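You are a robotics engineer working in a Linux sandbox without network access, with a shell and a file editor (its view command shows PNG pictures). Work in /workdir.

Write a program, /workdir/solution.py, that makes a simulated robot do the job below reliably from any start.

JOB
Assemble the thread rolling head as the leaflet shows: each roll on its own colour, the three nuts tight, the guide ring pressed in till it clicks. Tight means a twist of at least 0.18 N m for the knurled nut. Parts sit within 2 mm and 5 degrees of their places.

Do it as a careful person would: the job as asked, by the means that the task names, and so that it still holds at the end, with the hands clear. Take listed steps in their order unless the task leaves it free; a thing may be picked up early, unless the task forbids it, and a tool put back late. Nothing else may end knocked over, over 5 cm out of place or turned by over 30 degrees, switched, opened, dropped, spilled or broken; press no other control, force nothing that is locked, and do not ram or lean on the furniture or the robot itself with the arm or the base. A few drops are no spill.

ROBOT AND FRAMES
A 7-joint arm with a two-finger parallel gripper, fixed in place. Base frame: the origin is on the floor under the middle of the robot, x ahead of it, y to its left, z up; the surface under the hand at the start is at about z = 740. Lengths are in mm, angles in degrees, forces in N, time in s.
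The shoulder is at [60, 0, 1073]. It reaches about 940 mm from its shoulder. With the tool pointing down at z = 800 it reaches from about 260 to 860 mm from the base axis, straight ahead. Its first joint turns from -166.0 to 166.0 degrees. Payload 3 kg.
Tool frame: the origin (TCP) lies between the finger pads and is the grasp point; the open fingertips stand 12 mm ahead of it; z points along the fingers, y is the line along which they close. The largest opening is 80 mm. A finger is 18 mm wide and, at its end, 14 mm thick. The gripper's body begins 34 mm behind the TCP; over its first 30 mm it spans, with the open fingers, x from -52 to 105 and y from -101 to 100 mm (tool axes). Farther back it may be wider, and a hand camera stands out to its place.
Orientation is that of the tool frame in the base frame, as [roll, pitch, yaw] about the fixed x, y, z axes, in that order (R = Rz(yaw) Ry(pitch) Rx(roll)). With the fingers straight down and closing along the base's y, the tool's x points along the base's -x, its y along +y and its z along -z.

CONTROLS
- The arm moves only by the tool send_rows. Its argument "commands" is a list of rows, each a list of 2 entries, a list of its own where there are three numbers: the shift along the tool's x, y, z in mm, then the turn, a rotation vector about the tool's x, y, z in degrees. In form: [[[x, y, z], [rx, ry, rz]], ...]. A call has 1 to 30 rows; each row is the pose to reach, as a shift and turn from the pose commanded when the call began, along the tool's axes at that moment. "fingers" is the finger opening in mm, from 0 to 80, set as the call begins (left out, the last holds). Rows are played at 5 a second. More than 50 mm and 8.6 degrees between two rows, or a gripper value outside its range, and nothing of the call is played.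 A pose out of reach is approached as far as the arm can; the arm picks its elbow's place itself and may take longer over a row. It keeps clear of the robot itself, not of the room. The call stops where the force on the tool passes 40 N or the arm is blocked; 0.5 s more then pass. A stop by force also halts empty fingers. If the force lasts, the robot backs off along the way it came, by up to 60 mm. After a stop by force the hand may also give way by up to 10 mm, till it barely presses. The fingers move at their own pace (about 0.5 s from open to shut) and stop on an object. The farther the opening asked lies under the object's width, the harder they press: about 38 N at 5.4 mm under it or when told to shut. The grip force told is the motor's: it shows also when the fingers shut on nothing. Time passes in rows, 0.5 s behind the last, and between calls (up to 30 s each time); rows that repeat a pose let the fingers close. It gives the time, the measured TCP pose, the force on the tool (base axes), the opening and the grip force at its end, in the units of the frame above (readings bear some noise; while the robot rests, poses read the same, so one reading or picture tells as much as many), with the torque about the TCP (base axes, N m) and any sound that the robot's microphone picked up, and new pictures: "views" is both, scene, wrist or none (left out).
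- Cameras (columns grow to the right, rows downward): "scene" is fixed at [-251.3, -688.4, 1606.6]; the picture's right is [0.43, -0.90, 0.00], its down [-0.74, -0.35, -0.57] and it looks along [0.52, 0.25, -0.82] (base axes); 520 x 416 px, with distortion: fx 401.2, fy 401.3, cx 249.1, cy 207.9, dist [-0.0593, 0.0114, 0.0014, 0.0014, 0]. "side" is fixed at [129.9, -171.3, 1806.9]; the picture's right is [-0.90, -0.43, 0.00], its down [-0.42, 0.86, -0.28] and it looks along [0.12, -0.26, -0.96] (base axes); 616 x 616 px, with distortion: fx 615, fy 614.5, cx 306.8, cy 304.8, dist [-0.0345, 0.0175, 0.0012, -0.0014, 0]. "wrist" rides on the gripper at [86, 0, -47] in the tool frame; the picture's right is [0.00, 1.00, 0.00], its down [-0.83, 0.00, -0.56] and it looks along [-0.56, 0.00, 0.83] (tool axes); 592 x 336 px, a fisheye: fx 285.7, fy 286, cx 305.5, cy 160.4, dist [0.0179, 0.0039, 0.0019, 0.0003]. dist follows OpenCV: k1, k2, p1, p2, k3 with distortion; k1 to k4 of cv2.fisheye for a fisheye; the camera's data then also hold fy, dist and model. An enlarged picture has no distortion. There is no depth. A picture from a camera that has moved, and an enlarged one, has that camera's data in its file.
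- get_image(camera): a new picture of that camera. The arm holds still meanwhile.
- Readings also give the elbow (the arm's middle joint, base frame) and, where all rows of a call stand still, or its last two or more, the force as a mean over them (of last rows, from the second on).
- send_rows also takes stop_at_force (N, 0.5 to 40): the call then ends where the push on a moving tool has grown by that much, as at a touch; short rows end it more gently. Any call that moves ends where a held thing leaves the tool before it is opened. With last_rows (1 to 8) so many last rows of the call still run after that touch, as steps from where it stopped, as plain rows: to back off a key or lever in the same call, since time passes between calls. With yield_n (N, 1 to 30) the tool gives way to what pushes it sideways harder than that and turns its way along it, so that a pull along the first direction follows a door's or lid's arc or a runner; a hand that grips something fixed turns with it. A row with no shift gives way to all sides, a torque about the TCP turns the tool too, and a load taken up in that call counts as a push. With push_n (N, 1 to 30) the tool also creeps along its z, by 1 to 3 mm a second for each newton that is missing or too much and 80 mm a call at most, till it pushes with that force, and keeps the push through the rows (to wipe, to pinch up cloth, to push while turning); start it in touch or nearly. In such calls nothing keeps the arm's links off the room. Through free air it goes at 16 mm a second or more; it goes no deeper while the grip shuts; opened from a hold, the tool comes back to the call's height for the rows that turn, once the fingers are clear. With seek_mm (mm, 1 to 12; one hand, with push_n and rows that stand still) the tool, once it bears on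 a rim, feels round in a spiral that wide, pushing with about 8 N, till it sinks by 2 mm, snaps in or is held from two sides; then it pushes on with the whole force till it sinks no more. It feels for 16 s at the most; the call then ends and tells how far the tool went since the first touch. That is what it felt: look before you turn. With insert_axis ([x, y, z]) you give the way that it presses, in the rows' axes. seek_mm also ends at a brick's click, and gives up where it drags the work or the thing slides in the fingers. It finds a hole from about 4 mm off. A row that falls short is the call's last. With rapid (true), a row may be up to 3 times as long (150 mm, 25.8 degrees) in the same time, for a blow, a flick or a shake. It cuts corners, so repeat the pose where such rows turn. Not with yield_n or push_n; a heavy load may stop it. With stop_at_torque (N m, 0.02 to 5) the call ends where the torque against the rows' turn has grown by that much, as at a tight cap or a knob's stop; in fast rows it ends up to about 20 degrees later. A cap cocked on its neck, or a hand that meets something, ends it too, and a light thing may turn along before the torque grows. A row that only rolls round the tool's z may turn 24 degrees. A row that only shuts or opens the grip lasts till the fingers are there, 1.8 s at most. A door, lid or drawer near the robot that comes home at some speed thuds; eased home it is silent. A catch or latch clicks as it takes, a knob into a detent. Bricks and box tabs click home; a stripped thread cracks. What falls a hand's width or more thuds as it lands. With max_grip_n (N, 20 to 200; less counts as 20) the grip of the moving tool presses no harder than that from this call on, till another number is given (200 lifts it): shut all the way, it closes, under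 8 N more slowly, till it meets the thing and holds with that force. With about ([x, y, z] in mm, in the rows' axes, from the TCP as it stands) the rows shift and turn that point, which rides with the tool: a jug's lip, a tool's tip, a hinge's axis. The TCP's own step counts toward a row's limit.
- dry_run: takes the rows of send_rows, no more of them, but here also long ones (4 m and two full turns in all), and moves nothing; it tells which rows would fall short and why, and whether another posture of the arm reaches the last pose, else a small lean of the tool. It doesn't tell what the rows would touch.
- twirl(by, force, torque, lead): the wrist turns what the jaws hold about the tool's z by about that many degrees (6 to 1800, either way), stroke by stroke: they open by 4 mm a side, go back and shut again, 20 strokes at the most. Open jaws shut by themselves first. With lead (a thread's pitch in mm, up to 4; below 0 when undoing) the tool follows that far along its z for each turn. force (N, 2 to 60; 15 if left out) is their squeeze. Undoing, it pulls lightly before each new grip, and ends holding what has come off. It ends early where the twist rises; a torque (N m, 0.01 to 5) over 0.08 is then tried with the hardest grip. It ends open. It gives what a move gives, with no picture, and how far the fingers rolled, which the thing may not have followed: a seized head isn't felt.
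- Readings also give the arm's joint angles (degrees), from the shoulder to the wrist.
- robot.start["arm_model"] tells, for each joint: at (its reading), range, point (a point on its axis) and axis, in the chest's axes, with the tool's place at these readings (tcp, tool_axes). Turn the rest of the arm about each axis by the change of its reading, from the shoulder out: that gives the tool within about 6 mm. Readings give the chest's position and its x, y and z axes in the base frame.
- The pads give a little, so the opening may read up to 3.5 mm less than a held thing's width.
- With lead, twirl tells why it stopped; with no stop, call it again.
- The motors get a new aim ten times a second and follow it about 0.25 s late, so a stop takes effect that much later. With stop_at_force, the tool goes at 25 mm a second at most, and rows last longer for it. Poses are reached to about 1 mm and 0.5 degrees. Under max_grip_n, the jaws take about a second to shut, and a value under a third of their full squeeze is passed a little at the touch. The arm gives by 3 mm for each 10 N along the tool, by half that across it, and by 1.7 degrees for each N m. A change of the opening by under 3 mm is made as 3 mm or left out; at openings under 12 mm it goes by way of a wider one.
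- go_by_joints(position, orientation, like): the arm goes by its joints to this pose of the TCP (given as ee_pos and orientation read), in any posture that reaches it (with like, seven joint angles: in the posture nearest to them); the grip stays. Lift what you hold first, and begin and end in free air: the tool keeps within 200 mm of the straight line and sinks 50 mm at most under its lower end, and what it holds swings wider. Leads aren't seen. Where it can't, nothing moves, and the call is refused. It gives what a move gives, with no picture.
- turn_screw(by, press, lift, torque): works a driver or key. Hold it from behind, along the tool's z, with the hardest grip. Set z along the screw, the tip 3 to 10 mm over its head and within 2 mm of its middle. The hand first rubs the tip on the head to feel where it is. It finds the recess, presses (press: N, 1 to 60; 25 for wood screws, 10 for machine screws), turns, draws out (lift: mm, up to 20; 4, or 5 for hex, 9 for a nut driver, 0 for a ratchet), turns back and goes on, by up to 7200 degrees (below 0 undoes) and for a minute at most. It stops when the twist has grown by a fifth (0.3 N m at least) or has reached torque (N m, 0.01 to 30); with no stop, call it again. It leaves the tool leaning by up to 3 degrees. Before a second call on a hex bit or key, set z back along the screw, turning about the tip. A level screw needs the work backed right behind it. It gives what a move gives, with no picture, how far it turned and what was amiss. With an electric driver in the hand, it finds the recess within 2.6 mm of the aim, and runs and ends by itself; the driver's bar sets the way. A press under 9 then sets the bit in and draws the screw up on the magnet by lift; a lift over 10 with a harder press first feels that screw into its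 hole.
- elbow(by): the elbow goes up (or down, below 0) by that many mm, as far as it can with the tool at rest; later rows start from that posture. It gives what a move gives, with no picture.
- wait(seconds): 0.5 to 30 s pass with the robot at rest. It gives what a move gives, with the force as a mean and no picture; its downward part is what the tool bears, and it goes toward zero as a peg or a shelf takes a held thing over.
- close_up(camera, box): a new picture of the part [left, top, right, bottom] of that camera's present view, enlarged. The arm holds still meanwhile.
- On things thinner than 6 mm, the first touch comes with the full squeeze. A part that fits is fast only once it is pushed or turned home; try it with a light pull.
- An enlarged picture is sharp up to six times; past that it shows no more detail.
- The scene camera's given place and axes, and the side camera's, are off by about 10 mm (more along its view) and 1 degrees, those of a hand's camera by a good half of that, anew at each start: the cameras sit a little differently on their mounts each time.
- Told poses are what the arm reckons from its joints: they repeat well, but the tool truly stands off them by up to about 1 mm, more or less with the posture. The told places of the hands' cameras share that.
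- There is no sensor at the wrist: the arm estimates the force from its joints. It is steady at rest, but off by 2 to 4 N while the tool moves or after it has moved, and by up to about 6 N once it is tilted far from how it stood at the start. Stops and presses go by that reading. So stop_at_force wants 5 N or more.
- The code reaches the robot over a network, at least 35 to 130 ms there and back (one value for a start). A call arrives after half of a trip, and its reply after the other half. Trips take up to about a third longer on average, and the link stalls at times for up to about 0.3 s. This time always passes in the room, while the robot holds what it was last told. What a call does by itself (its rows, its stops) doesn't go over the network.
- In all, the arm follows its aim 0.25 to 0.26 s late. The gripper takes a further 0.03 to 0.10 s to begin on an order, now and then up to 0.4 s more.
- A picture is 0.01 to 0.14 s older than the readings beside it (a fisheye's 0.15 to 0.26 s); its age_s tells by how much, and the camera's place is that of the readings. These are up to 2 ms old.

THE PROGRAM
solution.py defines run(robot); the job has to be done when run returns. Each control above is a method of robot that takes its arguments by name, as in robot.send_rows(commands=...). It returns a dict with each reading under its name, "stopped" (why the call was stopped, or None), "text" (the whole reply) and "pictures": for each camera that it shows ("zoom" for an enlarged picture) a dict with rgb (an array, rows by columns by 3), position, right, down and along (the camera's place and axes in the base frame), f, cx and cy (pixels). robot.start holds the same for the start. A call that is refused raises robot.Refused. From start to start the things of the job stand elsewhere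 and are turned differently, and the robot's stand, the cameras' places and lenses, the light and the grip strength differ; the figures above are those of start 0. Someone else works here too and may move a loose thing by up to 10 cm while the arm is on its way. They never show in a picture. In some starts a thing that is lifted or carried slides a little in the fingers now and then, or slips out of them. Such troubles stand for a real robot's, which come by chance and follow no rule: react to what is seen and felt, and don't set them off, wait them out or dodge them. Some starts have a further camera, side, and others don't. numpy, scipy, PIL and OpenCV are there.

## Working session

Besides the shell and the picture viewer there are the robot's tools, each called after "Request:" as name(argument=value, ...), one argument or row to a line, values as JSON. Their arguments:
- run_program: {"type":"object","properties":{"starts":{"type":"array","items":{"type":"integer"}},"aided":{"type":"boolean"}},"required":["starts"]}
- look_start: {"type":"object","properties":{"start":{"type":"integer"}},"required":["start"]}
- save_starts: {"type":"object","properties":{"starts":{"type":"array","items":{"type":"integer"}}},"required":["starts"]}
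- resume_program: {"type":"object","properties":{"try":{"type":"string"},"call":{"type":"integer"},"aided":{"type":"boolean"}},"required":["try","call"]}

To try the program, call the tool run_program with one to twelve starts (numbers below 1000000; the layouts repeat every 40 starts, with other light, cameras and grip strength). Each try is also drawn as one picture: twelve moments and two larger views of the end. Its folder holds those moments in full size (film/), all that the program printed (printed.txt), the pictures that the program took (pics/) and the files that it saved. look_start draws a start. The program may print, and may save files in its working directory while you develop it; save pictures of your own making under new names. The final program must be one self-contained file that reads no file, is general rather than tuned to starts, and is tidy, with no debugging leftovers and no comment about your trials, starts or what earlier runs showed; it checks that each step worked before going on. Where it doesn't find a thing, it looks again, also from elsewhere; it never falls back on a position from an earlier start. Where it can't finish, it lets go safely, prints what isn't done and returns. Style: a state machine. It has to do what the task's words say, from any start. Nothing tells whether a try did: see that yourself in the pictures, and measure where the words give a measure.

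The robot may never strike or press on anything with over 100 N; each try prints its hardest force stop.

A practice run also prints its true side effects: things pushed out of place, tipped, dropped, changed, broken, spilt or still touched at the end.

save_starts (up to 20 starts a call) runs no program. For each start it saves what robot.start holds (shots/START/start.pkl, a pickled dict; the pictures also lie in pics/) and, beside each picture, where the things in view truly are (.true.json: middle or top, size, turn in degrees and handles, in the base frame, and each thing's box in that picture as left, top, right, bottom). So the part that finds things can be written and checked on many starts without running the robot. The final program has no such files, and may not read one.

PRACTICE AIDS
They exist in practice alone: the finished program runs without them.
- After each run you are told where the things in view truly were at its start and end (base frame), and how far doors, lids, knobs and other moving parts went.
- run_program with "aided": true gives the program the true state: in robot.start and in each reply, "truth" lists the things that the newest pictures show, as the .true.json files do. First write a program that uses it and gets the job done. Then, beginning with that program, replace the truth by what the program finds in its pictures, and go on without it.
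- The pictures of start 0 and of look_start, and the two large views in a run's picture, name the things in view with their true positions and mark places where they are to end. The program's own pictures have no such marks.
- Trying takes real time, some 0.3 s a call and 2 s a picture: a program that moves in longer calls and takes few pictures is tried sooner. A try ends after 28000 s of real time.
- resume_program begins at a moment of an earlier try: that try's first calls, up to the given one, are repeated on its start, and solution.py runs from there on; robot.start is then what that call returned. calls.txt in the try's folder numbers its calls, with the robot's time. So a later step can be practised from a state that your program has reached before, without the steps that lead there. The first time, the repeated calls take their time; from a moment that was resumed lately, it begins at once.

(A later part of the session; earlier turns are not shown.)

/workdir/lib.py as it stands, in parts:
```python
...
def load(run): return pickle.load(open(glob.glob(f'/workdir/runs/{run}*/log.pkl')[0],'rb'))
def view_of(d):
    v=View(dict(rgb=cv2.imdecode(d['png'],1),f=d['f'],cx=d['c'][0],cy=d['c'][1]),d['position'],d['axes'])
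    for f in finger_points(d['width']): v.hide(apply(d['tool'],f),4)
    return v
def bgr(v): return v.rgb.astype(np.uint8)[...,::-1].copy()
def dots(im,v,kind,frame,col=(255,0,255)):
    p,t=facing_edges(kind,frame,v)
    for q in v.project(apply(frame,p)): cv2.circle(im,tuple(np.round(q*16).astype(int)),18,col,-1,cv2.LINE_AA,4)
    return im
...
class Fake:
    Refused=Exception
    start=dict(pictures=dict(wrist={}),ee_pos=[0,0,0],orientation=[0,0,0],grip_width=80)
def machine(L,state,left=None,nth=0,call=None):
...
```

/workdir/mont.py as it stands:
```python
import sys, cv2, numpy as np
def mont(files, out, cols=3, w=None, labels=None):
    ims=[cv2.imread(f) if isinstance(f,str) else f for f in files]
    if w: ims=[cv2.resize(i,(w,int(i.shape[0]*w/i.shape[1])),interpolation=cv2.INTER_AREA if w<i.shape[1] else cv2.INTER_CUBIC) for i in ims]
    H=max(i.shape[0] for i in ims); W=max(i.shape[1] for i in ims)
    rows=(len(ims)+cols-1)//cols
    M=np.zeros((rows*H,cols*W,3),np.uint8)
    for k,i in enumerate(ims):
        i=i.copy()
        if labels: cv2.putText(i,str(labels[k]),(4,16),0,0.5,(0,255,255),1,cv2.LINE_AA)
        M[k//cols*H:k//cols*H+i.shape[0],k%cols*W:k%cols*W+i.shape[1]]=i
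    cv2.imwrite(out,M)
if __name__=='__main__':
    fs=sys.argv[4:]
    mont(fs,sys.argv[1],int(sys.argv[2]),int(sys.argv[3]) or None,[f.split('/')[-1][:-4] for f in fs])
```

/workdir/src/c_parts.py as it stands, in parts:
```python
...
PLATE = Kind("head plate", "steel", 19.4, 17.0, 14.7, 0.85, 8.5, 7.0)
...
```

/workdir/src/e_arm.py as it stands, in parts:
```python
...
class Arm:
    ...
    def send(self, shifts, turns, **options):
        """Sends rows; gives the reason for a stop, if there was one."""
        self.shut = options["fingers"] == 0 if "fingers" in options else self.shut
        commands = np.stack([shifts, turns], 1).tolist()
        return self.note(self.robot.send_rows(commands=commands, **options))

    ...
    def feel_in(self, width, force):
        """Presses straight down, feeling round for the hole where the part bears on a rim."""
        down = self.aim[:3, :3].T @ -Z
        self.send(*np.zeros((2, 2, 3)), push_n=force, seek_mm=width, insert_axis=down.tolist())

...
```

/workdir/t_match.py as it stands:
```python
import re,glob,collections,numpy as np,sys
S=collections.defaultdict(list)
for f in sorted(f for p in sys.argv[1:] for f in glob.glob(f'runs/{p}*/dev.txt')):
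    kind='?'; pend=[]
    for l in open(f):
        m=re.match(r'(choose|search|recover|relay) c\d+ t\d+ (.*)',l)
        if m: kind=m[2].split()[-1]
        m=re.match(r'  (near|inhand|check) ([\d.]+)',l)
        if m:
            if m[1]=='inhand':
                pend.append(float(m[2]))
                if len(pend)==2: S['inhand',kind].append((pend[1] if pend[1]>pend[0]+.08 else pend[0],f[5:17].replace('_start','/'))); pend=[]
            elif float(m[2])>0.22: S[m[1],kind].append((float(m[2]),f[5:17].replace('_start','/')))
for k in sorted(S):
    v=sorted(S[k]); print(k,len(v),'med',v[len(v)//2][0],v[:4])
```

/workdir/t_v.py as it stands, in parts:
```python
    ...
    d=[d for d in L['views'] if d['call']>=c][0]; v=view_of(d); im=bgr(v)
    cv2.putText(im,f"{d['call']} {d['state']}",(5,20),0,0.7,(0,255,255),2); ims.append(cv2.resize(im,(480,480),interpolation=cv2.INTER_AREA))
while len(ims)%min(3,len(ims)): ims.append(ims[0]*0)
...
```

Request:
run_program(
  starts=[160,161,162,163,165,167,168,169,179,139],
)

```text
start 160: the program ran to its end; ended at 1211 s after 618 calls; force stops 0; side effects: none; picture: runs/029_start160/film.png
truly, at the start (base frame, mm): roll spindle middle [525.0, -423.0, 763.0], turned 14.0 degrees; bronze bush middle [395.0, -532.0, 753.0], turned 31.0 degrees; red thread roll middle [183.0, -311.0, 753.0], turned 100.0 degrees; spacer sleeve middle [153.0, -491.0, 753.0], turned 92.0 degrees; roll spindle middle [560.0, -116.0, 763.0], turned -8.0 degrees; bronze bush middle [328.0, -564.0, 753.0], turned 53.0 degrees; yellow thread roll middle [380.0, -182.0, 753.0], turned 165.0 degrees; spacer sleeve middle [-29.0, -533.0, 753.0], turned 85.0 degrees; roll spindle middle [419.0, -493.0, 763.0],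 turned 48.0 degrees; bronze bush middle [497.0, -230.0, 753.0], turned 173.0 degrees; blue thread roll middle [279.0, -262.0, 753.0], turned -169.0 degrees; spacer sleeve middle [201.0, -588.0, 753.0], turned -144.0 degrees; head plate middle [122.0, -676.0, 748.0], turned 62.0 degrees; knurled nut middle [139.0, -542.0, 748.0], turned 119.0 degrees; knurled nut middle [-81.0, -567.0, 748.0], turned 178.0 degrees; knurled nut middle [199.0, -748.0, 748.0], turned 99.0 degrees
truly, at the end (base frame, mm): roll spindle middle [246.0, -484.0, 820.0], turned -11.0 degrees; bronze bush middle [246.0, -485.0, 823.0], turned 56.0 degrees; red thread roll middle [231.0, -430.0, 823.0], turned 65.0 degrees; spacer sleeve middle [204.0, -466.0, 823.0], turned -176.0 degrees; roll spindle middle [287.0, -444.0, 819.0], turned -56.0 degrees; bronze bush middle [231.0, -429.0, 823.0], turned -172.0 degrees; yellow thread roll middle [286.0, -444.0, 823.0], turned 180.0 degrees; spacer sleeve middle [268.0, -403.0, 823.0], turned 25.0 degrees; roll spindle middle [231.0, -429.0, 819.0], turned 165.0 degrees; bronze bush middle [286.0, -444.0, 823.0], turned -85.0 degrees; blue thread roll middle [246.0, -484.0, 823.0], turned -28.0 degrees; spacer sleeve middle [291.0, -489.0, 823.0], turned 143.0 degrees; head plate middle [246.0, -454.0, 845.0], turned 105.0 degrees; knurled nut middle [204.0, -466.0, 852.0], turned 39.0 degrees; knurled nut middle [268.0, -402.0, 852.0], turned 169.0 degrees; knurled nut middle [291.0, -489.0, 852.0], turned 85.0 degrees
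END steps left 0

start 161: the program ran to its end; ended at 1129 s after 566 calls; force stops 0; side effects: none; picture: runs/029_start161/film.png
truly, at the start (base frame, mm): roll spindle middle [557.0, 522.0, 763.0], turned -33.0 degrees; bronze bush middle [272.0, 430.0, 753.0], turned 153.0 degrees; red thread roll middle [264.0, 511.0, 753.0], turned 117.0 degrees; spacer sleeve middle [604.0, 200.0, 753.0], turned 10.0 degrees; roll spindle middle [410.0, 738.0, 763.0], turned 42.0 degrees; bronze bush middle [224.0, 612.0, 753.0], turned 77.0 degrees; yellow thread roll middle [132.0, 591.0, 753.0], turned -23.0 degrees; spacer sleeve middle [489.0, 134.0, 753.0], turned -167.0 degrees; roll spindle middle [188.0, 647.0, 763.0], turned -161.0 degrees; bronze bush middle [334.0, 709.0, 753.0], turned -70.0 degrees; blue thread roll middle [195.0, 405.0, 753.0], turned -89.0 degrees; spacer sleeve middle [597.0, 305.0, 753.0], turned -40.0 degrees; head plate middle [340.0, 236.0, 748.0], turned 79.0 degrees; knurled nut middle [656.0, 54.0, 748.0], turned 94.0 degrees; knurled nut middle [690.0, 159.0, 748.0], turned -152.0 degrees; knurled nut middle [627.0, 360.0, 748.0], turned -110.0 degrees
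truly, at the end (base frame, mm): roll spindle middle [429.0, 373.0, 819.0], turned -63.0 degrees; bronze bush middle [429.0, 373.0, 823.0], turned 154.0 degrees; red thread roll middle [429.0, 373.0, 823.0], turned 112.0 degrees; spacer sleeve middle [466.0, 346.0, 823.0], turned 75.0 degrees; roll spindle middle [484.0, 388.0, 819.0], turned 2.0 degrees; bronze bush middle [484.0, 388.0, 823.0], turned 32.0 degrees; yellow thread roll middle [445.0, 428.0, 823.0], turned -177.0 degrees; spacer sleeve middle [489.0, 433.0, 823.0], turned -157.0 degrees; roll spindle middle [444.0, 428.0, 820.0], turned 169.0 degrees; bronze bush middle [445.0, 428.0, 823.0], turned -117.0 degrees; blue thread roll middle [484.0, 388.0, 823.0], turned 35.0 degrees; spacer sleeve middle [403.0, 410.0, 823.0], turned -51.0 degrees; head plate middle [458.0, 402.0, 845.0], turned -45.0 degrees; knurled nut middle [489.0, 433.0, 852.0], turned 105.0 degrees; knurled nut middle [402.0, 409.0, 852.0], turned 100.0 degrees; knurled nut middle [466.0, 346.0, 852.0], turned -107.0 degrees
END steps left 0

start 162: the program ran to its end; ended at 846 s after 464 calls; force stops 0; side effects: none; picture: runs/029_start162/film.png
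truly, at the start (base frame, mm): roll spindle middle [306.0, 178.0, 763.0], turned 92.0 degrees; bronze bush middle [568.0, 156.0, 753.0], turned -17.0 degrees; red thread roll middle [469.0, 453.0, 753.0], turned 73.0 degrees; spacer sleeve middle [335.0, 249.0, 753.0], turned 162.0 degrees; roll spindle middle [323.0, 379.0, 763.0], turned 163.0 degrees; bronze bush middle [255.0, 433.0, 753.0], turned -30.0 degrees; yellow thread roll middle [192.0, 411.0, 753.0], turned -23.0 degrees; spacer sleeve middle [808.0, 236.0, 753.0], turned -97.0 degrees; roll spindle middle [201.0, 557.0, 763.0], turned -126.0 degrees; bronze bush middle [224.0, 635.0, 753.0], turned -21.0 degrees; blue thread roll middle [287.0, 324.0, 753.0], turned 125.0 degrees; spacer sleeve middle [716.0, 103.0, 753.0], turned -41.0 degrees; head plate middle [748.0, -34.0, 748.0], turned -27.0 degrees; knurled nut middle [725.0, 297.0, 748.0], turned -12.0 degrees; knurled nut middle [587.0, -28.0, 748.0], turned 69.0 degrees; knurled nut middle [615.0, 94.0, 748.0], turned 39.0 degrees
truly, at the end (base frame, mm): roll spindle middle [520.0, 282.0, 819.0], turned 68.0 degrees; bronze bush middle [464.0, 267.0, 823.0], turned -3.0 degrees; red thread roll middle [464.0, 267.0, 823.0], turned 118.0 degrees; spacer sleeve middle [501.0, 240.0, 823.0], turned -144.0 degrees; roll spindle middle [464.0, 267.0, 819.0], turned 151.0 degrees; bronze bush middle [519.0, 282.0, 823.0], turned -66.0 degrees; yellow thread roll middle [479.0, 322.0, 823.0], turned -38.0 degrees; spacer sleeve middle [438.0, 304.0, 823.0], turned -148.0 degrees; roll spindle middle [479.0, 322.0, 819.0], turned -167.0 degrees; bronze bush middle [479.0, 322.0, 823.0], turned -71.0 degrees; blue thread roll middle [519.0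, 281.0, 823.0], turned -126.0 degrees; spacer sleeve middle [525.0, 327.0, 823.0], turned -27.0 degrees; head plate middle [494.0, 296.0, 845.0], turned -45.0 degrees; knurled nut middle [525.0, 327.0, 852.0], turned 60.0 degrees; knurled nut middle [438.0, 303.0, 852.0], turned 60.0 degrees; knurled nut middle [501.0, 240.0, 852.0], turned 37.0 degrees
END steps left 0

start 163: the program ran to its end; ended at 934 s after 502 calls; force stops 0; side effects: none; picture: runs/029_start163/film.png
truly, at the start (base frame, mm): roll spindle middle [283.0, 224.0, 763.0], turned 81.0 degrees; bronze bush middle [266.0, 309.0, 753.0], turned -68.0 degrees; red thread roll middle [490.0, 442.0, 753.0], turned 154.0 degrees; spacer sleeve middle [481.0, 38.0, 753.0], turned 131.0 degrees; roll spindle middle [409.0, 380.0, 763.0], turned 137.0 degrees; bronze bush middle [206.0, 433.0, 753.0], turned -55.0 degrees; yellow thread roll middle [136.0, 491.0, 753.0], turned -81.0 degrees; spacer sleeve middle [547.0, 163.0, 753.0], turned 110.0 degrees; roll spindle middle [300.0, 409.0, 763.0], turned 72.0 degrees; bronze bush middle [240.0, 405.0, 753.0], turned -142.0 degrees; blue thread roll middle [597.0, 349.0, 753.0], turned 117.0 degrees; spacer sleeve middle [574.0, 219.0, 753.0], turned 115.0 degrees; head plate middle [611.0, 95.0, 748.0], turned -47.0 degrees; knurled nut middle [754.0, 152.0, 748.0], turned 55.0 degrees; knurled nut middle [738.0, -84.0, 748.0], turned 128.0 degrees; knurled nut middle [868.0, 118.0, 748.0], turned 106.0 degrees
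truly, at the end (base frame, mm): roll spindle middle [520.0, 281.0, 819.0], turned 46.0 degrees; bronze bush middle [465.0, 267.0, 823.0], turned -38.0 degrees; red thread roll middle [465.0, 267.0, 823.0], turned -172.0 degrees; spacer sleeve middle [525.0, 326.0, 823.0], turned 151.0 degrees; roll spindle middle [465.0, 267.0, 820.0], turned -148.0 degrees; bronze bush middle [480.0, 322.0, 823.0], turned -105.0 degrees; yellow thread roll middle [480.0, 322.0, 823.0], turned -45.0 degrees; spacer sleeve middle [502.0, 239.0, 823.0], turned 106.0 degrees; roll spindle middle [480.0, 322.0, 819.0], turned 52.0 degrees; bronze bush middle [520.0, 281.0, 823.0], turned 169.0 degrees; blue thread roll middle [521.0, 281.0, 823.0], turned -37.0 degrees; spacer sleeve middle [438.0, 303.0, 823.0], turned -40.0 degrees; head plate middle [494.0, 296.0, 845.0], turned -45.0 degrees; knurled nut middle [501.0, 240.0, 852.0], turned 48.0 degrees; knurled nut middle [438.0, 303.0, 852.0], turned 121.0 degrees; knurled nut middle [525.0, 327.0, 852.0], turned 86.0 degrees
END steps left 0

start 165: the program ran to its end; ended at 1071 s after 558 calls; force stops 0; side effects: none; picture: runs/029_start165/film.png
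truly, at the start (base frame, mm): roll spindle middle [377.0, 430.0, 763.0], turned 107.0 degrees; bronze bush middle [559.0, 2.0, 753.0], turned -178.0 degrees; red thread roll middle [150.0, 395.0, 753.0], turned -86.0 degrees; spacer sleeve middle [678.0, 283.0, 753.0], turned 130.0 degrees; roll spindle middle [479.0, 354.0, 763.0], turned 66.0 degrees; bronze bush middle [548.0, 413.0, 753.0], turned 13.0 degrees; yellow thread roll middle [357.0, 227.0, 753.0], turned 135.0 degrees; spacer sleeve middle [788.0, 22.0, 753.0], turned -97.0 degrees; roll spindle middle [424.0, 251.0, 763.0], turned -125.0 degrees; bronze bush middle [337.0, 572.0, 753.0], turned 86.0 degrees; blue thread roll middle [599.0, 345.0, 753.0], turned -16.0 degrees; spacer sleeve middle [720.0, -194.0, 753.0], turned 37.0 degrees; head plate middle [715.0, 164.0, 748.0], turned -136.0 degrees; knurled nut middle [652.0, 24.0, 748.0], turned 51.0 degrees; knurled nut middle [803.0, -82.0, 748.0], turned 132.0 degrees; knurled nut middle [662.0, -109.0, 748.0], turned 8.0 degrees
truly, at the end (base frame, mm): roll spindle middle [550.0, 251.0, 820.0], turned 128.0 degrees; bronze bush middle [591.0, 211.0, 823.0], turned -147.0 degrees; red thread roll middle [535.0, 196.0, 823.0], turned 179.0 degrees; spacer sleeve middle [572.0, 169.0, 823.0], turned 29.0 degrees; roll spindle middle [535.0, 196.0, 820.0], turned 140.0 degrees; bronze bush middle [535.0, 196.0, 823.0], turned -62.0 degrees; yellow thread roll middle [549.0, 251.0, 823.0], turned 171.0 degrees; spacer sleeve middle [595.0, 256.0, 823.0], turned -73.0 degrees; roll spindle middle [590.0, 211.0, 819.0], turned 71.0 degrees; bronze bush middle [550.0, 251.0, 823.0], turned 46.0 degrees; blue thread roll middle [591.0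, 211.0, 823.0], turned 136.0 degrees; spacer sleeve middle [508.0, 233.0, 823.0], turned 17.0 degrees; head plate middle [560.0, 211.0, 845.0], turned -165.0 degrees; knurled nut middle [572.0, 169.0, 852.0], turned 63.0 degrees; knurled nut middle [508.0, 233.0, 852.0], turned 129.0 degrees; knurled nut middle [595.0, 256.0, 852.0], turned 11.0 degrees
END steps left 0

start 167: the program ran to its end; ended at 807 s after 444 calls; force stops 0; side effects: none; picture: runs/029_start167/film.png
truly, at the start (base frame, mm): roll spindle middle [429.0, 526.0, 763.0], turned -178.0 degrees; bronze bush middle [292.0, 389.0, 753.0], turned -177.0 degrees; red thread roll middle [396.0, 363.0, 753.0], turned -35.0 degrees; spacer sleeve middle [415.0, 189.0, 753.0], turned 129.0 degrees; roll spindle middle [364.0, 217.0, 763.0], turned 8.0 degrees; bronze bush middle [486.0, 483.0, 753.0], turned 161.0 degrees; yellow thread roll middle [327.0, 585.0, 753.0], turned 157.0 degrees; spacer sleeve middle [611.0, 336.0, 753.0], turned -67.0 degrees; roll spindle middle [474.0, 412.0, 763.0], turned -138.0 degrees; bronze bush middle [348.0, 273.0, 753.0], turned -140.0 degrees; blue thread roll middle [179.0, 448.0, 753.0], turned -11.0 degrees; spacer sleeve middle [571.0, -43.0, 753.0], turned 48.0 degrees; head plate middle [488.0, 88.0, 748.0], turned 24.0 degrees; knurled nut middle [806.0, 22.0, 748.0], turned 108.0 degrees; knurled nut middle [690.0, -84.0, 748.0], turned -118.0 degrees; knurled nut middle [704.0, 64.0, 748.0], turned -58.0 degrees
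truly, at the end (base frame, mm): roll spindle middle [515.0, 287.0, 820.0], turned 155.0 degrees; bronze bush middle [515.0, 287.0, 823.0], turned 148.0 degrees; red thread roll middle [500.0, 230.0, 823.0], turned -53.0 degrees; spacer sleeve middle [560.0, 291.0, 823.0], turned 146.0 degrees; roll spindle middle [500.0, 231.0, 820.0], turned -3.0 degrees; bronze bush middle [555.0, 246.0, 823.0], turned 142.0 degrees; yellow thread roll middle [515.0, 287.0, 823.0], turned 165.0 degrees; spacer sleeve middle [536.0, 204.0, 823.0], turned -13.0 degrees; roll spindle middle [555.0, 246.0, 819.0], turned -159.0 degrees; bronze bush middle [500.0, 231.0, 823.0], turned -81.0 degrees; blue thread roll middle [555.0, 246.0, 823.0], turned -61.0 degrees; spacer sleeve middle [473.0, 269.0, 823.0], turned 18.0 degrees; head plate middle [514.0, 257.0, 845.0], turned 75.0 degrees; knurled nut middle [560.0, 291.0, 852.0], turned 107.0 degrees; knurled nut middle [473.0, 268.0, 852.0], turned -130.0 degrees; knurled nut middle [537.0, 204.0, 852.0], turned -55.0 degrees
END steps left 0

start 168: the program ran to its end; ended at 952 s after 523 calls; force stops 0; side effects: none; picture: runs/029_start168/film.png
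truly, at the start (base frame, mm): roll spindle middle [567.0, 493.0, 763.0], turned 158.0 degrees; bronze bush middle [421.0, 437.0, 753.0], turned -112.0 degrees; red thread roll middle [359.0, 561.0, 753.0], turned 42.0 degrees; spacer sleeve middle [502.0, 486.0, 753.0], turned 140.0 degrees; roll spindle middle [614.0, 470.0, 763.0], turned -119.0 degrees; bronze bush middle [341.0, 366.0, 753.0], turned 33.0 degrees; yellow thread roll middle [490.0, 308.0, 753.0], turned 49.0 degrees; spacer sleeve middle [823.0, 182.0, 753.0], turned 69.0 degrees; roll spindle middle [265.0, 597.0, 763.0], turned -13.0 degrees; bronze bush middle [425.0, 286.0, 753.0], turned 122.0 degrees; blue thread roll middle [635.0, 190.0, 753.0], turned -49.0 degrees; spacer sleeve middle [815.0, -44.0, 753.0], turned 31.0 degrees; head plate middle [823.0, 306.0, 748.0], turned -132.0 degrees; knurled nut middle [756.0, 62.0, 748.0], turned -152.0 degrees; knurled nut middle [555.0, 253.0, 748.0], turned -172.0 degrees; knurled nut middle [699.0, 249.0, 748.0], turned -86.0 degrees
truly, at the end (base frame, mm): roll spindle middle [662.0, 352.0, 819.0], turned -126.0 degrees; bronze bush middle [661.0, 352.0, 823.0], turned -132.0 degrees; red thread roll middle [606.0, 337.0, 823.0], turned 42.0 degrees; spacer sleeve middle [579.0, 374.0, 823.0], turned 110.0 degrees; roll spindle middle [606.0, 337.0, 819.0], turned -159.0 degrees; bronze bush middle [621.0, 392.0, 823.0], turned 2.0 degrees; yellow thread roll middle [621.0, 393.0, 823.0], turned 109.0 degrees; spacer sleeve middle [643.0, 310.0, 823.0], turned 139.0 degrees; roll spindle middle [621.0, 392.0, 819.0], turned -48.0 degrees; bronze bush middle [606.0, 338.0, 823.0], turned 172.0 degrees; blue thread roll middle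 [662.0, 352.0, 823.0], turned -50.0 degrees; spacer sleeve middle [667.0, 397.0, 823.0], turned 61.0 degrees; head plate middle [636.0, 367.0, 845.0], turned -45.0 degrees; knurled nut middle [579.0, 374.0, 852.0], turned -169.0 degrees; knurled nut middle [666.0, 397.0, 852.0], turned 180.0 degrees; knurled nut middle [643.0, 310.0, 852.0], turned -77.0 degrees
END steps left 0

start 169: the program ran to its end; ended at 1120 s after 585 calls; force stops 0; side effects: none; picture: runs/029_start169/film.png
truly, at the start (base frame, mm): roll spindle middle [282.0, 706.0, 763.0], turned -81.0 degrees; bronze bush middle [468.0, 598.0, 753.0], turned 120.0 degrees; red thread roll middle [197.0, 412.0, 753.0], turned 39.0 degrees; spacer sleeve middle [427.0, 625.0, 753.0], turned -81.0 degrees; roll spindle middle [368.0, 644.0, 763.0], turned -76.0 degrees; bronze bush middle [9.0, 766.0, 753.0], turned -69.0 degrees; yellow thread roll middle [-14.0, 663.0, 753.0], turned 79.0 degrees; spacer sleeve middle [535.0, 144.0, 753.0], turned -89.0 degrees; roll spindle middle [279.0, 769.0, 763.0], turned -155.0 degrees; bronze bush middle [87.0, 488.0, 753.0], turned -118.0 degrees; blue thread roll middle [140.0, 564.0, 753.0], turned 154.0 degrees; spacer sleeve middle [379.0, 306.0, 753.0], turned 15.0 degrees; head plate middle [468.0, 397.0, 748.0], turned -52.0 degrees; knurled nut middle [289.0, 357.0, 748.0], turned 70.0 degrees; knurled nut middle [363.0, 428.0, 748.0], turned -162.0 degrees; knurled nut middle [400.0, 169.0, 748.0], turned -166.0 degrees
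truly, at the end (base frame, mm): roll spindle middle [288.0, 514.0, 820.0], turned 55.0 degrees; bronze bush middle [288.0, 514.0, 823.0], turned 165.0 degrees; red thread roll middle [288.0, 514.0, 823.0], turned 29.0 degrees; spacer sleeve middle [324.0, 487.0, 823.0], turned -56.0 degrees; roll spindle middle [303.0, 569.0, 819.0], turned -146.0 degrees; bronze bush middle [303.0, 569.0, 823.0], turned -139.0 degrees; yellow thread roll middle [303.0, 569.0, 823.0], turned 54.0 degrees; spacer sleeve middle [261.0, 551.0, 823.0], turned 41.0 degrees; roll spindle middle [343.0, 529.0, 820.0], turned -160.0 degrees; bronze bush middle [343.0, 529.0, 823.0], turned -123.0 degrees; blue thread roll middle [343.0, 529.0, 823.0], turned 79.0 degrees; spacer sleeve middle [348.0, 574.0, 823.0], turned -3.0 degrees; head plate middle [317.0, 544.0, 845.0], turned -45.0 degrees; knurled nut middle [348.0, 574.0, 852.0], turned 43.0 degrees; knurled nut middle [325.0, 487.0, 852.0], turned 163.0 degrees; knurled nut middle [261.0, 551.0, 852.0], turned -133.0 degrees
END steps left 0

start 179: the program ran to its end; ended at 1085 s after 554 calls; force stops 0; side effects: none; picture: runs/029_start179/film.png
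truly, at the start (base frame, mm): roll spindle middle [316.0, 302.0, 763.0], turned -57.0 degrees; bronze bush middle [549.0, 439.0, 753.0], turned 172.0 degrees; red thread roll middle [503.0, 486.0, 753.0], turned -131.0 degrees; spacer sleeve middle [271.0, 298.0, 753.0], turned 41.0 degrees; roll spindle middle [468.0, 533.0, 763.0], turned 167.0 degrees; bronze bush middle [179.0, 340.0, 753.0], turned -174.0 degrees; yellow thread roll middle [319.0, 429.0, 753.0], turned 129.0 degrees; spacer sleeve middle [517.0, 151.0, 753.0], turned -153.0 degrees; roll spindle middle [251.0, 510.0, 763.0], turned -164.0 degrees; bronze bush middle [381.0, 591.0, 753.0], turned 40.0 degrees; blue thread roll middle [248.0, 363.0, 753.0], turned -51.0 degrees; spacer sleeve middle [484.0, 35.0, 753.0], turned -31.0 degrees; head plate middle [633.0, 181.0, 748.0], turned 142.0 degrees; knurled nut middle [623.0, -36.0, 748.0], turned -161.0 degrees; knurled nut middle [436.0, 68.0, 748.0], turned 52.0 degrees; knurled nut middle [766.0, 208.0, 748.0], turned -36.0 degrees
truly, at the end (base frame, mm): roll spindle middle [429.0, 302.0, 820.0], turned -17.0 degrees; bronze bush middle [429.0, 302.0, 823.0], turned -174.0 degrees; red thread roll middle [429.0, 302.0, 823.0], turned -76.0 degrees; spacer sleeve middle [466.0, 275.0, 823.0], turned 82.0 degrees; roll spindle middle [484.0, 317.0, 820.0], turned 155.0 degrees; bronze bush middle [484.0, 317.0, 823.0], turned 141.0 degrees; yellow thread roll middle [444.0, 358.0, 823.0], turned 109.0 degrees; spacer sleeve middle [490.0, 362.0, 823.0], turned 123.0 degrees; roll spindle middle [444.0, 357.0, 819.0], turned 171.0 degrees; bronze bush middle [444.0, 357.0, 823.0], turned 48.0 degrees; blue thread roll middle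 [484.0, 317.0, 823.0], turned 67.0 degrees; spacer sleeve middle [402.0, 338.0, 823.0], turned 110.0 degrees; head plate middle [458.0, 331.0, 845.0], turned -45.0 degrees; knurled nut middle [402.0, 339.0, 852.0], turned -167.0 degrees; knurled nut middle [466.0, 275.0, 852.0], turned 50.0 degrees; knurled nut middle [489.0, 362.0, 852.0], turned -38.0 degrees
END steps left 0

start 139: the program ran to its end; ended at 986 s after 511 calls; force stops 0; side effects: none; picture: runs/029_start139/film.png
truly, at the start (base frame, mm): roll spindle middle [316.0, 302.0, 763.0], turned -57.0 degrees; bronze bush middle [549.0, 439.0, 753.0], turned 172.0 degrees; red thread roll middle [503.0, 486.0, 753.0], turned -131.0 degrees; spacer sleeve middle [271.0, 298.0, 753.0], turned 41.0 degrees; roll spindle middle [468.0, 533.0, 763.0], turned 167.0 degrees; bronze bush middle [179.0, 340.0, 753.0], turned -174.0 degrees; yellow thread roll middle [319.0, 429.0, 753.0], turned 129.0 degrees; spacer sleeve middle [517.0, 151.0, 753.0], turned -153.0 degrees; roll spindle middle [251.0, 510.0, 763.0], turned -164.0 degrees; bronze bush middle [381.0, 591.0, 753.0], turned 40.0 degrees; blue thread roll middle [248.0, 363.0, 753.0], turned -51.0 degrees; spacer sleeve middle [484.0, 35.0, 753.0], turned -31.0 degrees; head plate middle [633.0, 181.0, 748.0], turned 142.0 degrees; knurled nut middle [623.0, -36.0, 748.0], turned -161.0 degrees; knurled nut middle [436.0, 68.0, 748.0], turned 52.0 degrees; knurled nut middle [766.0, 208.0, 748.0], turned -36.0 degrees
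truly, at the end (base frame, mm): roll spindle middle [429.0, 302.0, 820.0], turned -17.0 degrees; bronze bush middle [429.0, 302.0, 823.0], turned -173.0 degrees; red thread roll middle [429.0, 302.0, 823.0], turned -75.0 degrees; spacer sleeve middle [466.0, 275.0, 823.0], turned 82.0 degrees; roll spindle middle [485.0, 317.0, 819.0], turned 147.0 degrees; bronze bush middle [485.0, 317.0, 823.0], turned 149.0 degrees; yellow thread roll middle [444.0, 357.0, 823.0], turned 109.0 degrees; spacer sleeve middle [403.0, 339.0, 823.0], turned 120.0 degrees; roll spindle middle [444.0, 357.0, 819.0], turned 171.0 degrees; bronze bush middle [444.0, 357.0, 823.0], turned -1.0 degrees; blue thread roll middle [485.0, 316.0, 823.0], turned -86.0 degrees; spacer sleeve middle [490.0, 361.0, 823.0], turned 169.0 degrees; head plate middle [455.0, 317.0, 845.0], turned -165.0 degrees; knurled nut middle [402.0, 339.0, 852.0], turned -176.0 degrees; knurled nut middle [466.0, 275.0, 852.0], turned 46.0 degrees; knurled nut middle [489.0, 362.0, 852.0], turned -41.0 degrees
END steps left 0
```

```bash
cd /workdir; cp -r src src_029; for d in runs/029_*; do echo "$d: snap $(grep -c snap $d/dev.txt) | $(grep -E '^[a-z_]+: ' $d/dev.txt | cut -c1-62 | sort | uniq -c | tr -s ' ' | tr '\n' ';')"; done; python3 t_match.py 029 | cut -c1-120
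```

```text
runs/029_start139: snap 1 |  1 carry: stopped in row 4: the held thing left the tool; the com;
runs/029_start160: snap 1 |  1 carry: stopped in row 4: the held thing left the tool; the com; 1 carry: stopped in row 5: the held thing left the tool; the com; 1 carry: stopped in row 8: the held thing left the tool; the com; 1 carry: stopped in row 9: the held thing left the tool; the com;
runs/029_start161: snap 1 |  1 carry: stopped in row 20: the held thing left the tool; the co; 1 check: the blue thread roll is not in its place; 1 grip: the fingers do not hold the spacer sleeve; 2 insert: the head plate does not go in;
runs/029_start162: snap 1 |  1 carry: stopped in row 4: the held thing left the tool; the com;
runs/029_start163: snap 1 |  1 approach: the spacer sleeve is not where it was; 1 carry: stopped in row 11: the held thing left the tool; the co;
runs/029_start165: snap 1 |  1 carry: stopped in row 4: the held thing left the tool; the com; 2 carry: stopped in row 5: the held thing left the tool; the com;
runs/029_start167: snap 1 | 
runs/029_start168: snap 1 |  1 approach: the knurled nut is not where it was; 1 carry: stopped in row 10: the held thing left the tool; the co; 1 carry: stopped in row 4: the held thing left the tool; the com;
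runs/029_start169: snap 1 |  2 carry: stopped in row 4: the held thing left the tool; the com; 1 relay: stopped in row 4: the held thing left the tool; the com;
runs/029_start179: snap 1 |  1 approach: the blue thread roll is not where it was; 1 carry: stopped in row 4: the held thing left the tool; the com; 2 carry: stopped in row 5: the held thing left the tool; the com;
('check', 'bush') 30 med 0.75 [(0.63, '029/160'), (0.63, '029/167'), (0.63, '029/167'), (0.65, '029/160')]
('check', 'nut') 30 med 0.55 [(0.4, '029/167'), (0.41, '029/160'), (0.44, '029/160'), (0.45, '029/139')]
('check', 'plate') 10 med 0.64 [(0.55, '029/167'), (0.57, '029/161'), (0.6, '029/160'), (0.61, '029/168')]
('check', 'ring') 10 med 0.73 [(0.64, '029/167'), (0.68, '029/160'), (0.69, '029/179'), (0.72, '029/161')]
('check', 'roll') 30 med 0.77 [(0.58, '029/167'), (0.61, '029/161'), (0.61, '029/167'), (0.64, '029/163')]
('check', 'sleeve') 30 med 0.65 [(0.49, '029/167'), (0.5, '029/167'), (0.57, '029/162'), (0.57, '029/179')]
('check', 'spindle') 30 med 0.76 [(0.65, '029/167'), (0.67, '029/167'), (0.68, '029/160'), (0.69, '029/160')]
('inhand', 'bush') 30 med 0.71 [(0.57, '029/160'), (0.6, '029/167'), (0.6, '029/167'), (0.62, '029/160')]
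('inhand', 'nut') 30 med 0.57 [(0.43, '029/167'), (0.47, '029/167'), (0.47, '029/167'), (0.48, '029/160')]
('inhand', 'plate') 12 med 0.63 [(0.39, '029/161'), (0.41, '029/161'), (0.54, '029/167'), (0.58, '029/179')]
('inhand', 'ring') 10 med 0.69 [(0.59, '029/160'), (0.6, '029/167'), (0.61, '029/163'), (0.64, '029/161')]
('inhand', 'roll') 30 med 0.75 [(0.59, '029/167'), (0.62, '029/167'), (0.64, '029/160'), (0.65, '029/160')]
('inhand', 'sleeve') 30 med 0.7 [(0.34, '029/167'), (0.37, '029/167'), (0.51, '029/160'), (0.58, '029/160')]
('inhand', 'spindle') 30 med 0.64 [(0.34, '029/161'), (0.44, '029/160'), (0.46, '029/160'), (0.47, '029/168')]
('near', 'bush') 33 med 0.75 [(0.64, '029/167'), (0.66, '029/160'), (0.66, '029/167'), (0.67, '029/160')]
('near', 'nut') 32 med 0.71 [(0.56, '029/160'), (0.62, '029/160'), (0.63, '029/160'), (0.63, '029/167')]
('near', 'plate') 14 med 0.77 [(0.7, '029/160'), (0.72, '029/167'), (0.75, '029/179'), (0.75, '029/179')]
('near', 'ring') 11 med 0.77 [(0.65, '029/167'), (0.69, '029/160'), (0.73, '029/163'), (0.74, '029/161')]
('near', 'roll') 36 med 0.84 [(0.75, '029/167'), (0.76, '029/160'), (0.76, '029/160'), (0.76, '029/160')]
('near', 'sleeve') 44 med 0.77 [(0.34, '029/161'), (0.58, '029/167'), (0.62, '029/160'), (0.62, '029/160')]
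('near', 'spindle') 45 med 0.55 [(0.39, '029/167'), (0.43, '029/167'), (0.46, '029/160'), (0.47, '029/167')]
```

```bash
cd /workdir && grep -n -B9 -A9 -E "^(check|grip|insert): " runs/029_start161/dev.txt | cut -c1-190
```

```text
60-  check 0.77 [-0.1  0.   0.5]
61-choose c125 t220 blue thread roll
62-  near 0.84 [ 0.8 -0.6] 20 0 0 0
63-  convey 547 290
64-  ! 131 carry [496.1, 374.1, 904.4] 0.0 stopped in row 20: the held thing left the tool; the commanded pose is now the measured one None
65-carry: stopped in row 20: the held thing left the tool; the commanded pose is now the measured one
66-recover c131 t234 blue thread roll
67-  check 0.14 [ 0.2 -0.1  0.7]
68-  check 0.19 [ 0.2  0.5 -0.1]
69:check: the blue thread roll is not in its place
70-search c138 t243 blue thread roll
71-  locate (0.2, [544.0, 419.0, 776.0], 90)
72-  locate (0.25, [450.0, 395.0, 833.0], 90)
73-  locate (0.33, [431.0, 375.0, 846.0], 93)
74-  locate (0.1, [421.0, 82.0, 763.0], 90)
75-  locate (0.79, [749.0, 142.0, 754.0], 0)
76-choose c166 t332 blue thread roll
77-  near 0.78 [ 0.  -0.1] 20 0 0 0
78-  convey 362 362
--
83-choose c181 t365 yellow thread roll
84-  near 0.84 [0.3 0.1] 20 0 0 0
85-  convey 352 352
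86-  inhand 0.74 [ 0.17 -0.15 -0.  ] [0. 0. 0.] w 44.5
87-  inhand 0.76 [-0.29 -0.03  0.38] [-0.  0.  0.] w 44.5
88-  left 0.6 [-2.3, -1.5, 0.1] short 0
89-  check 0.61 [0.9 0.8 0.6]
90-choose c195 t398 spacer sleeve
91-  near 0.34 [ 2.3 -7.9] -20 0 0 0
92:grip: the fingers do not hold the spacer sleeve
93-recover c200 t407 spacer sleeve
94-search c202 t410 spacer sleeve
95-  locate (0.61, [626.0, 293.0, 749.0], 90)
96-choose c211 t430 spacer sleeve
97-  near 0.79 [ 0.  -0.4] 20 0 0 0
98-  convey 201 201
99-  inhand 0.62 [-0.22 -0.04 -0.  ] [0. 0. 0.] w 15.4
100-  inhand 0.62 [-0.22 -0.04 -0.05] [ 0.  -0.2 -0. ] w 15.4
101-  left -0.2 [-1.0, -0.3, 3.6] short 0
--
123-  check 0.72 [-0.  -0.1 -0.6]
124-choose c273 t566 head plate
125-  near 0.77 [ 2.7 -3.5] 20 0 0 0
126-  convey 192 192
127-  inhand 0.41 [ 1.35 -0.03 -0.  ] [ 0.  -0.   0.9] w 37.8
128-  inhand 0.42 [ 0.33 -0.04  0.7 ] [ 0.  -0.2  1.4] w 37.8
129-  left 18.8 [-0.7, -1.2, -0.7] short 0
130-  ! 284 insert [451.5, 401.7, 870.9] 37.8 stopped in row 2: it sank and bears again, or is held from two sides; the commanded pose is now the measured one None
131-  seek left 13.1 [-0.9, -1.3, 1.4] stopped in row 2: it sank and bears again, or is held from two sides; the commanded pose is now the measured one
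132:insert: the head plate does not go in
133-recover c284 t595 head plate
134-  convey 6 6
135-  inhand 0.21 [ 2.1   0.06 -0.  ] [-0.  -0.   0.1] w 37.8
136-  inhand 0.39 [ 0.99 -0.08  0.2 ] [-0.   9.3  0.5] w 37.8
137-  left 17.5 [-1.2, -2.9, -0.8] short 0
138-  seek left 17.2 [1.3, -0.1, 5.1] chest axes: [[1.0, 0.0, 0.0], [0.0, 1.0, 0.0], [0.0, 0.0, 1.0]]
139:insert: the head plate does not go in
140-recover c291 t623 head plate
141-relay c292 t624 head plate
142-  set down 9 [593. 236. 761.] 0
143-  convey 215 215
144-  near 0.76 [-1.3  0.5] 20 0 0 0
145-  convey 212 212
146-  inhand 0.62 [ 0.29 -0.02 -0.  ] [0.  0.  0.2] w 38.7
147-  inhand 0.62 [-0.06 -0.02  0.28] [ 0.  -0.   0.2] w 38.7
148-  left -0.0 [0.7, -0.4, 0.4] short 0
```

```bash
cd /workdir && python3 - <<'E'
from lib import *
L=load('029_start161'); ims=[]
for d in [d for d in L['views'] if d['kind']=='head plate' and d['state'] in('align','approach')]:
    v=view_of(d); fr=d['tool']@d['held'] if d['state']=='align' else d['frame']
    im=dots(bgr(v),v,PLATE,fr); cv2.putText(im,f"{d['call']} {d['state']}",(5,20),0,0.7,(0,255,255),2); ims.append(cv2.resize(im,(520,520),interpolation=cv2.INTER_AREA))
while len(ims)%3: ims.append(ims[0]*0)
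cv2.imwrite('v/a.png',np.vstack([np.hstack(ims[i:i+3]) for i in range(0,len(ims),3)]))
for i in range(273,292):
    s,n,kw,r=L['calls'][i]
    print(i+1,s,n,{k:v for k,v in kw.items() if k not in('commands','box','insert_axis')},len(kw.get('commands',[])),r.get('ee_pos'),r.get('force'),r.get('grip_width'),(r.get('stopped') or '')[:60])
E
```

```text
274 approach send_rows {'fingers': 54.8} 20 [349.1, 241.6, 934.8] [-1.4, 0.5, 1.6] 55.0 
275 approach send_rows {'fingers': 54.8} 8 [347.0, 238.0, 809.6] [-0.8, -1.5, 2.5] 55.0 
276 approach close_up {'camera': 'wrist'} 0 None None None 
277 grip send_rows {} 2 [350.3, 234.5, 781.7] [-0.7, -1.5, 1.1] 55.0 
278 grip send_rows {'stop_at_force': 10} 6 [349.7, 234.5, 760.9] [-0.5, -0.7, 2.5] 55.0 
279 grip send_rows {'fingers': 0.0} 1 [349.6, 234.4, 760.8] [0.5, -2.0, 3.1] 38.1 
280 carry send_rows {} 13 [452.0, 396.2, 900.4] [-1.5, -0.3, -2.1] 37.8 
281 align close_up {'camera': 'wrist'} 0 None None None 
282 align send_rows {} 3 [453.2, 397.8, 878.5] [-0.1, -1.8, -1.8] 37.8 
283 insert send_rows {'stop_at_force': 8} 12 [453.8, 398.0, 876.6] [-0.7, -1.2, -0.7] 37.8 stopped in row 4: the force on the tool changed by as much a
284 insert send_rows {'push_n': 10, 'seek_mm': 4} 2 [451.5, 401.7, 870.9] [-0.9, -1.3, 1.4] 37.8 stopped in row 2: it sank and bears again, or is held from t
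285 recover send_rows {} 4 [452.3, 402.4, 934.8] [-0.9, -2.0, -2.8] 37.8 
286 carry send_rows {} 20 [451.1, 397.3, 904.7] [-0.5, -1.2, -2.8] 37.8 
287 carry send_rows {} 6 [451.3, 397.3, 900.7] [-1.8, -1.0, -1.7] 37.8 
288 align close_up {'camera': 'wrist'} 0 None None None 
289 align send_rows {} 4 [453.7, 396.4, 878.7] [-1.4, -0.7, -3.1] 37.8 
290 insert send_rows {'stop_at_force': 8} 12 [453.7, 396.2, 875.6] [-1.2, -2.9, -0.8] 37.8 stopped in row 4: the force on the tool changed by as much a
291 insert send_rows {'push_n': 10, 'seek_mm': 4} 2 [451.6, 397.9, 875.3] [1.3, -0.1, 5.1] 37.8 
292 recover send_rows {} 3 [450.4, 397.7, 932.4] [-0.6, -0.7, -2.8] 37.8 
```

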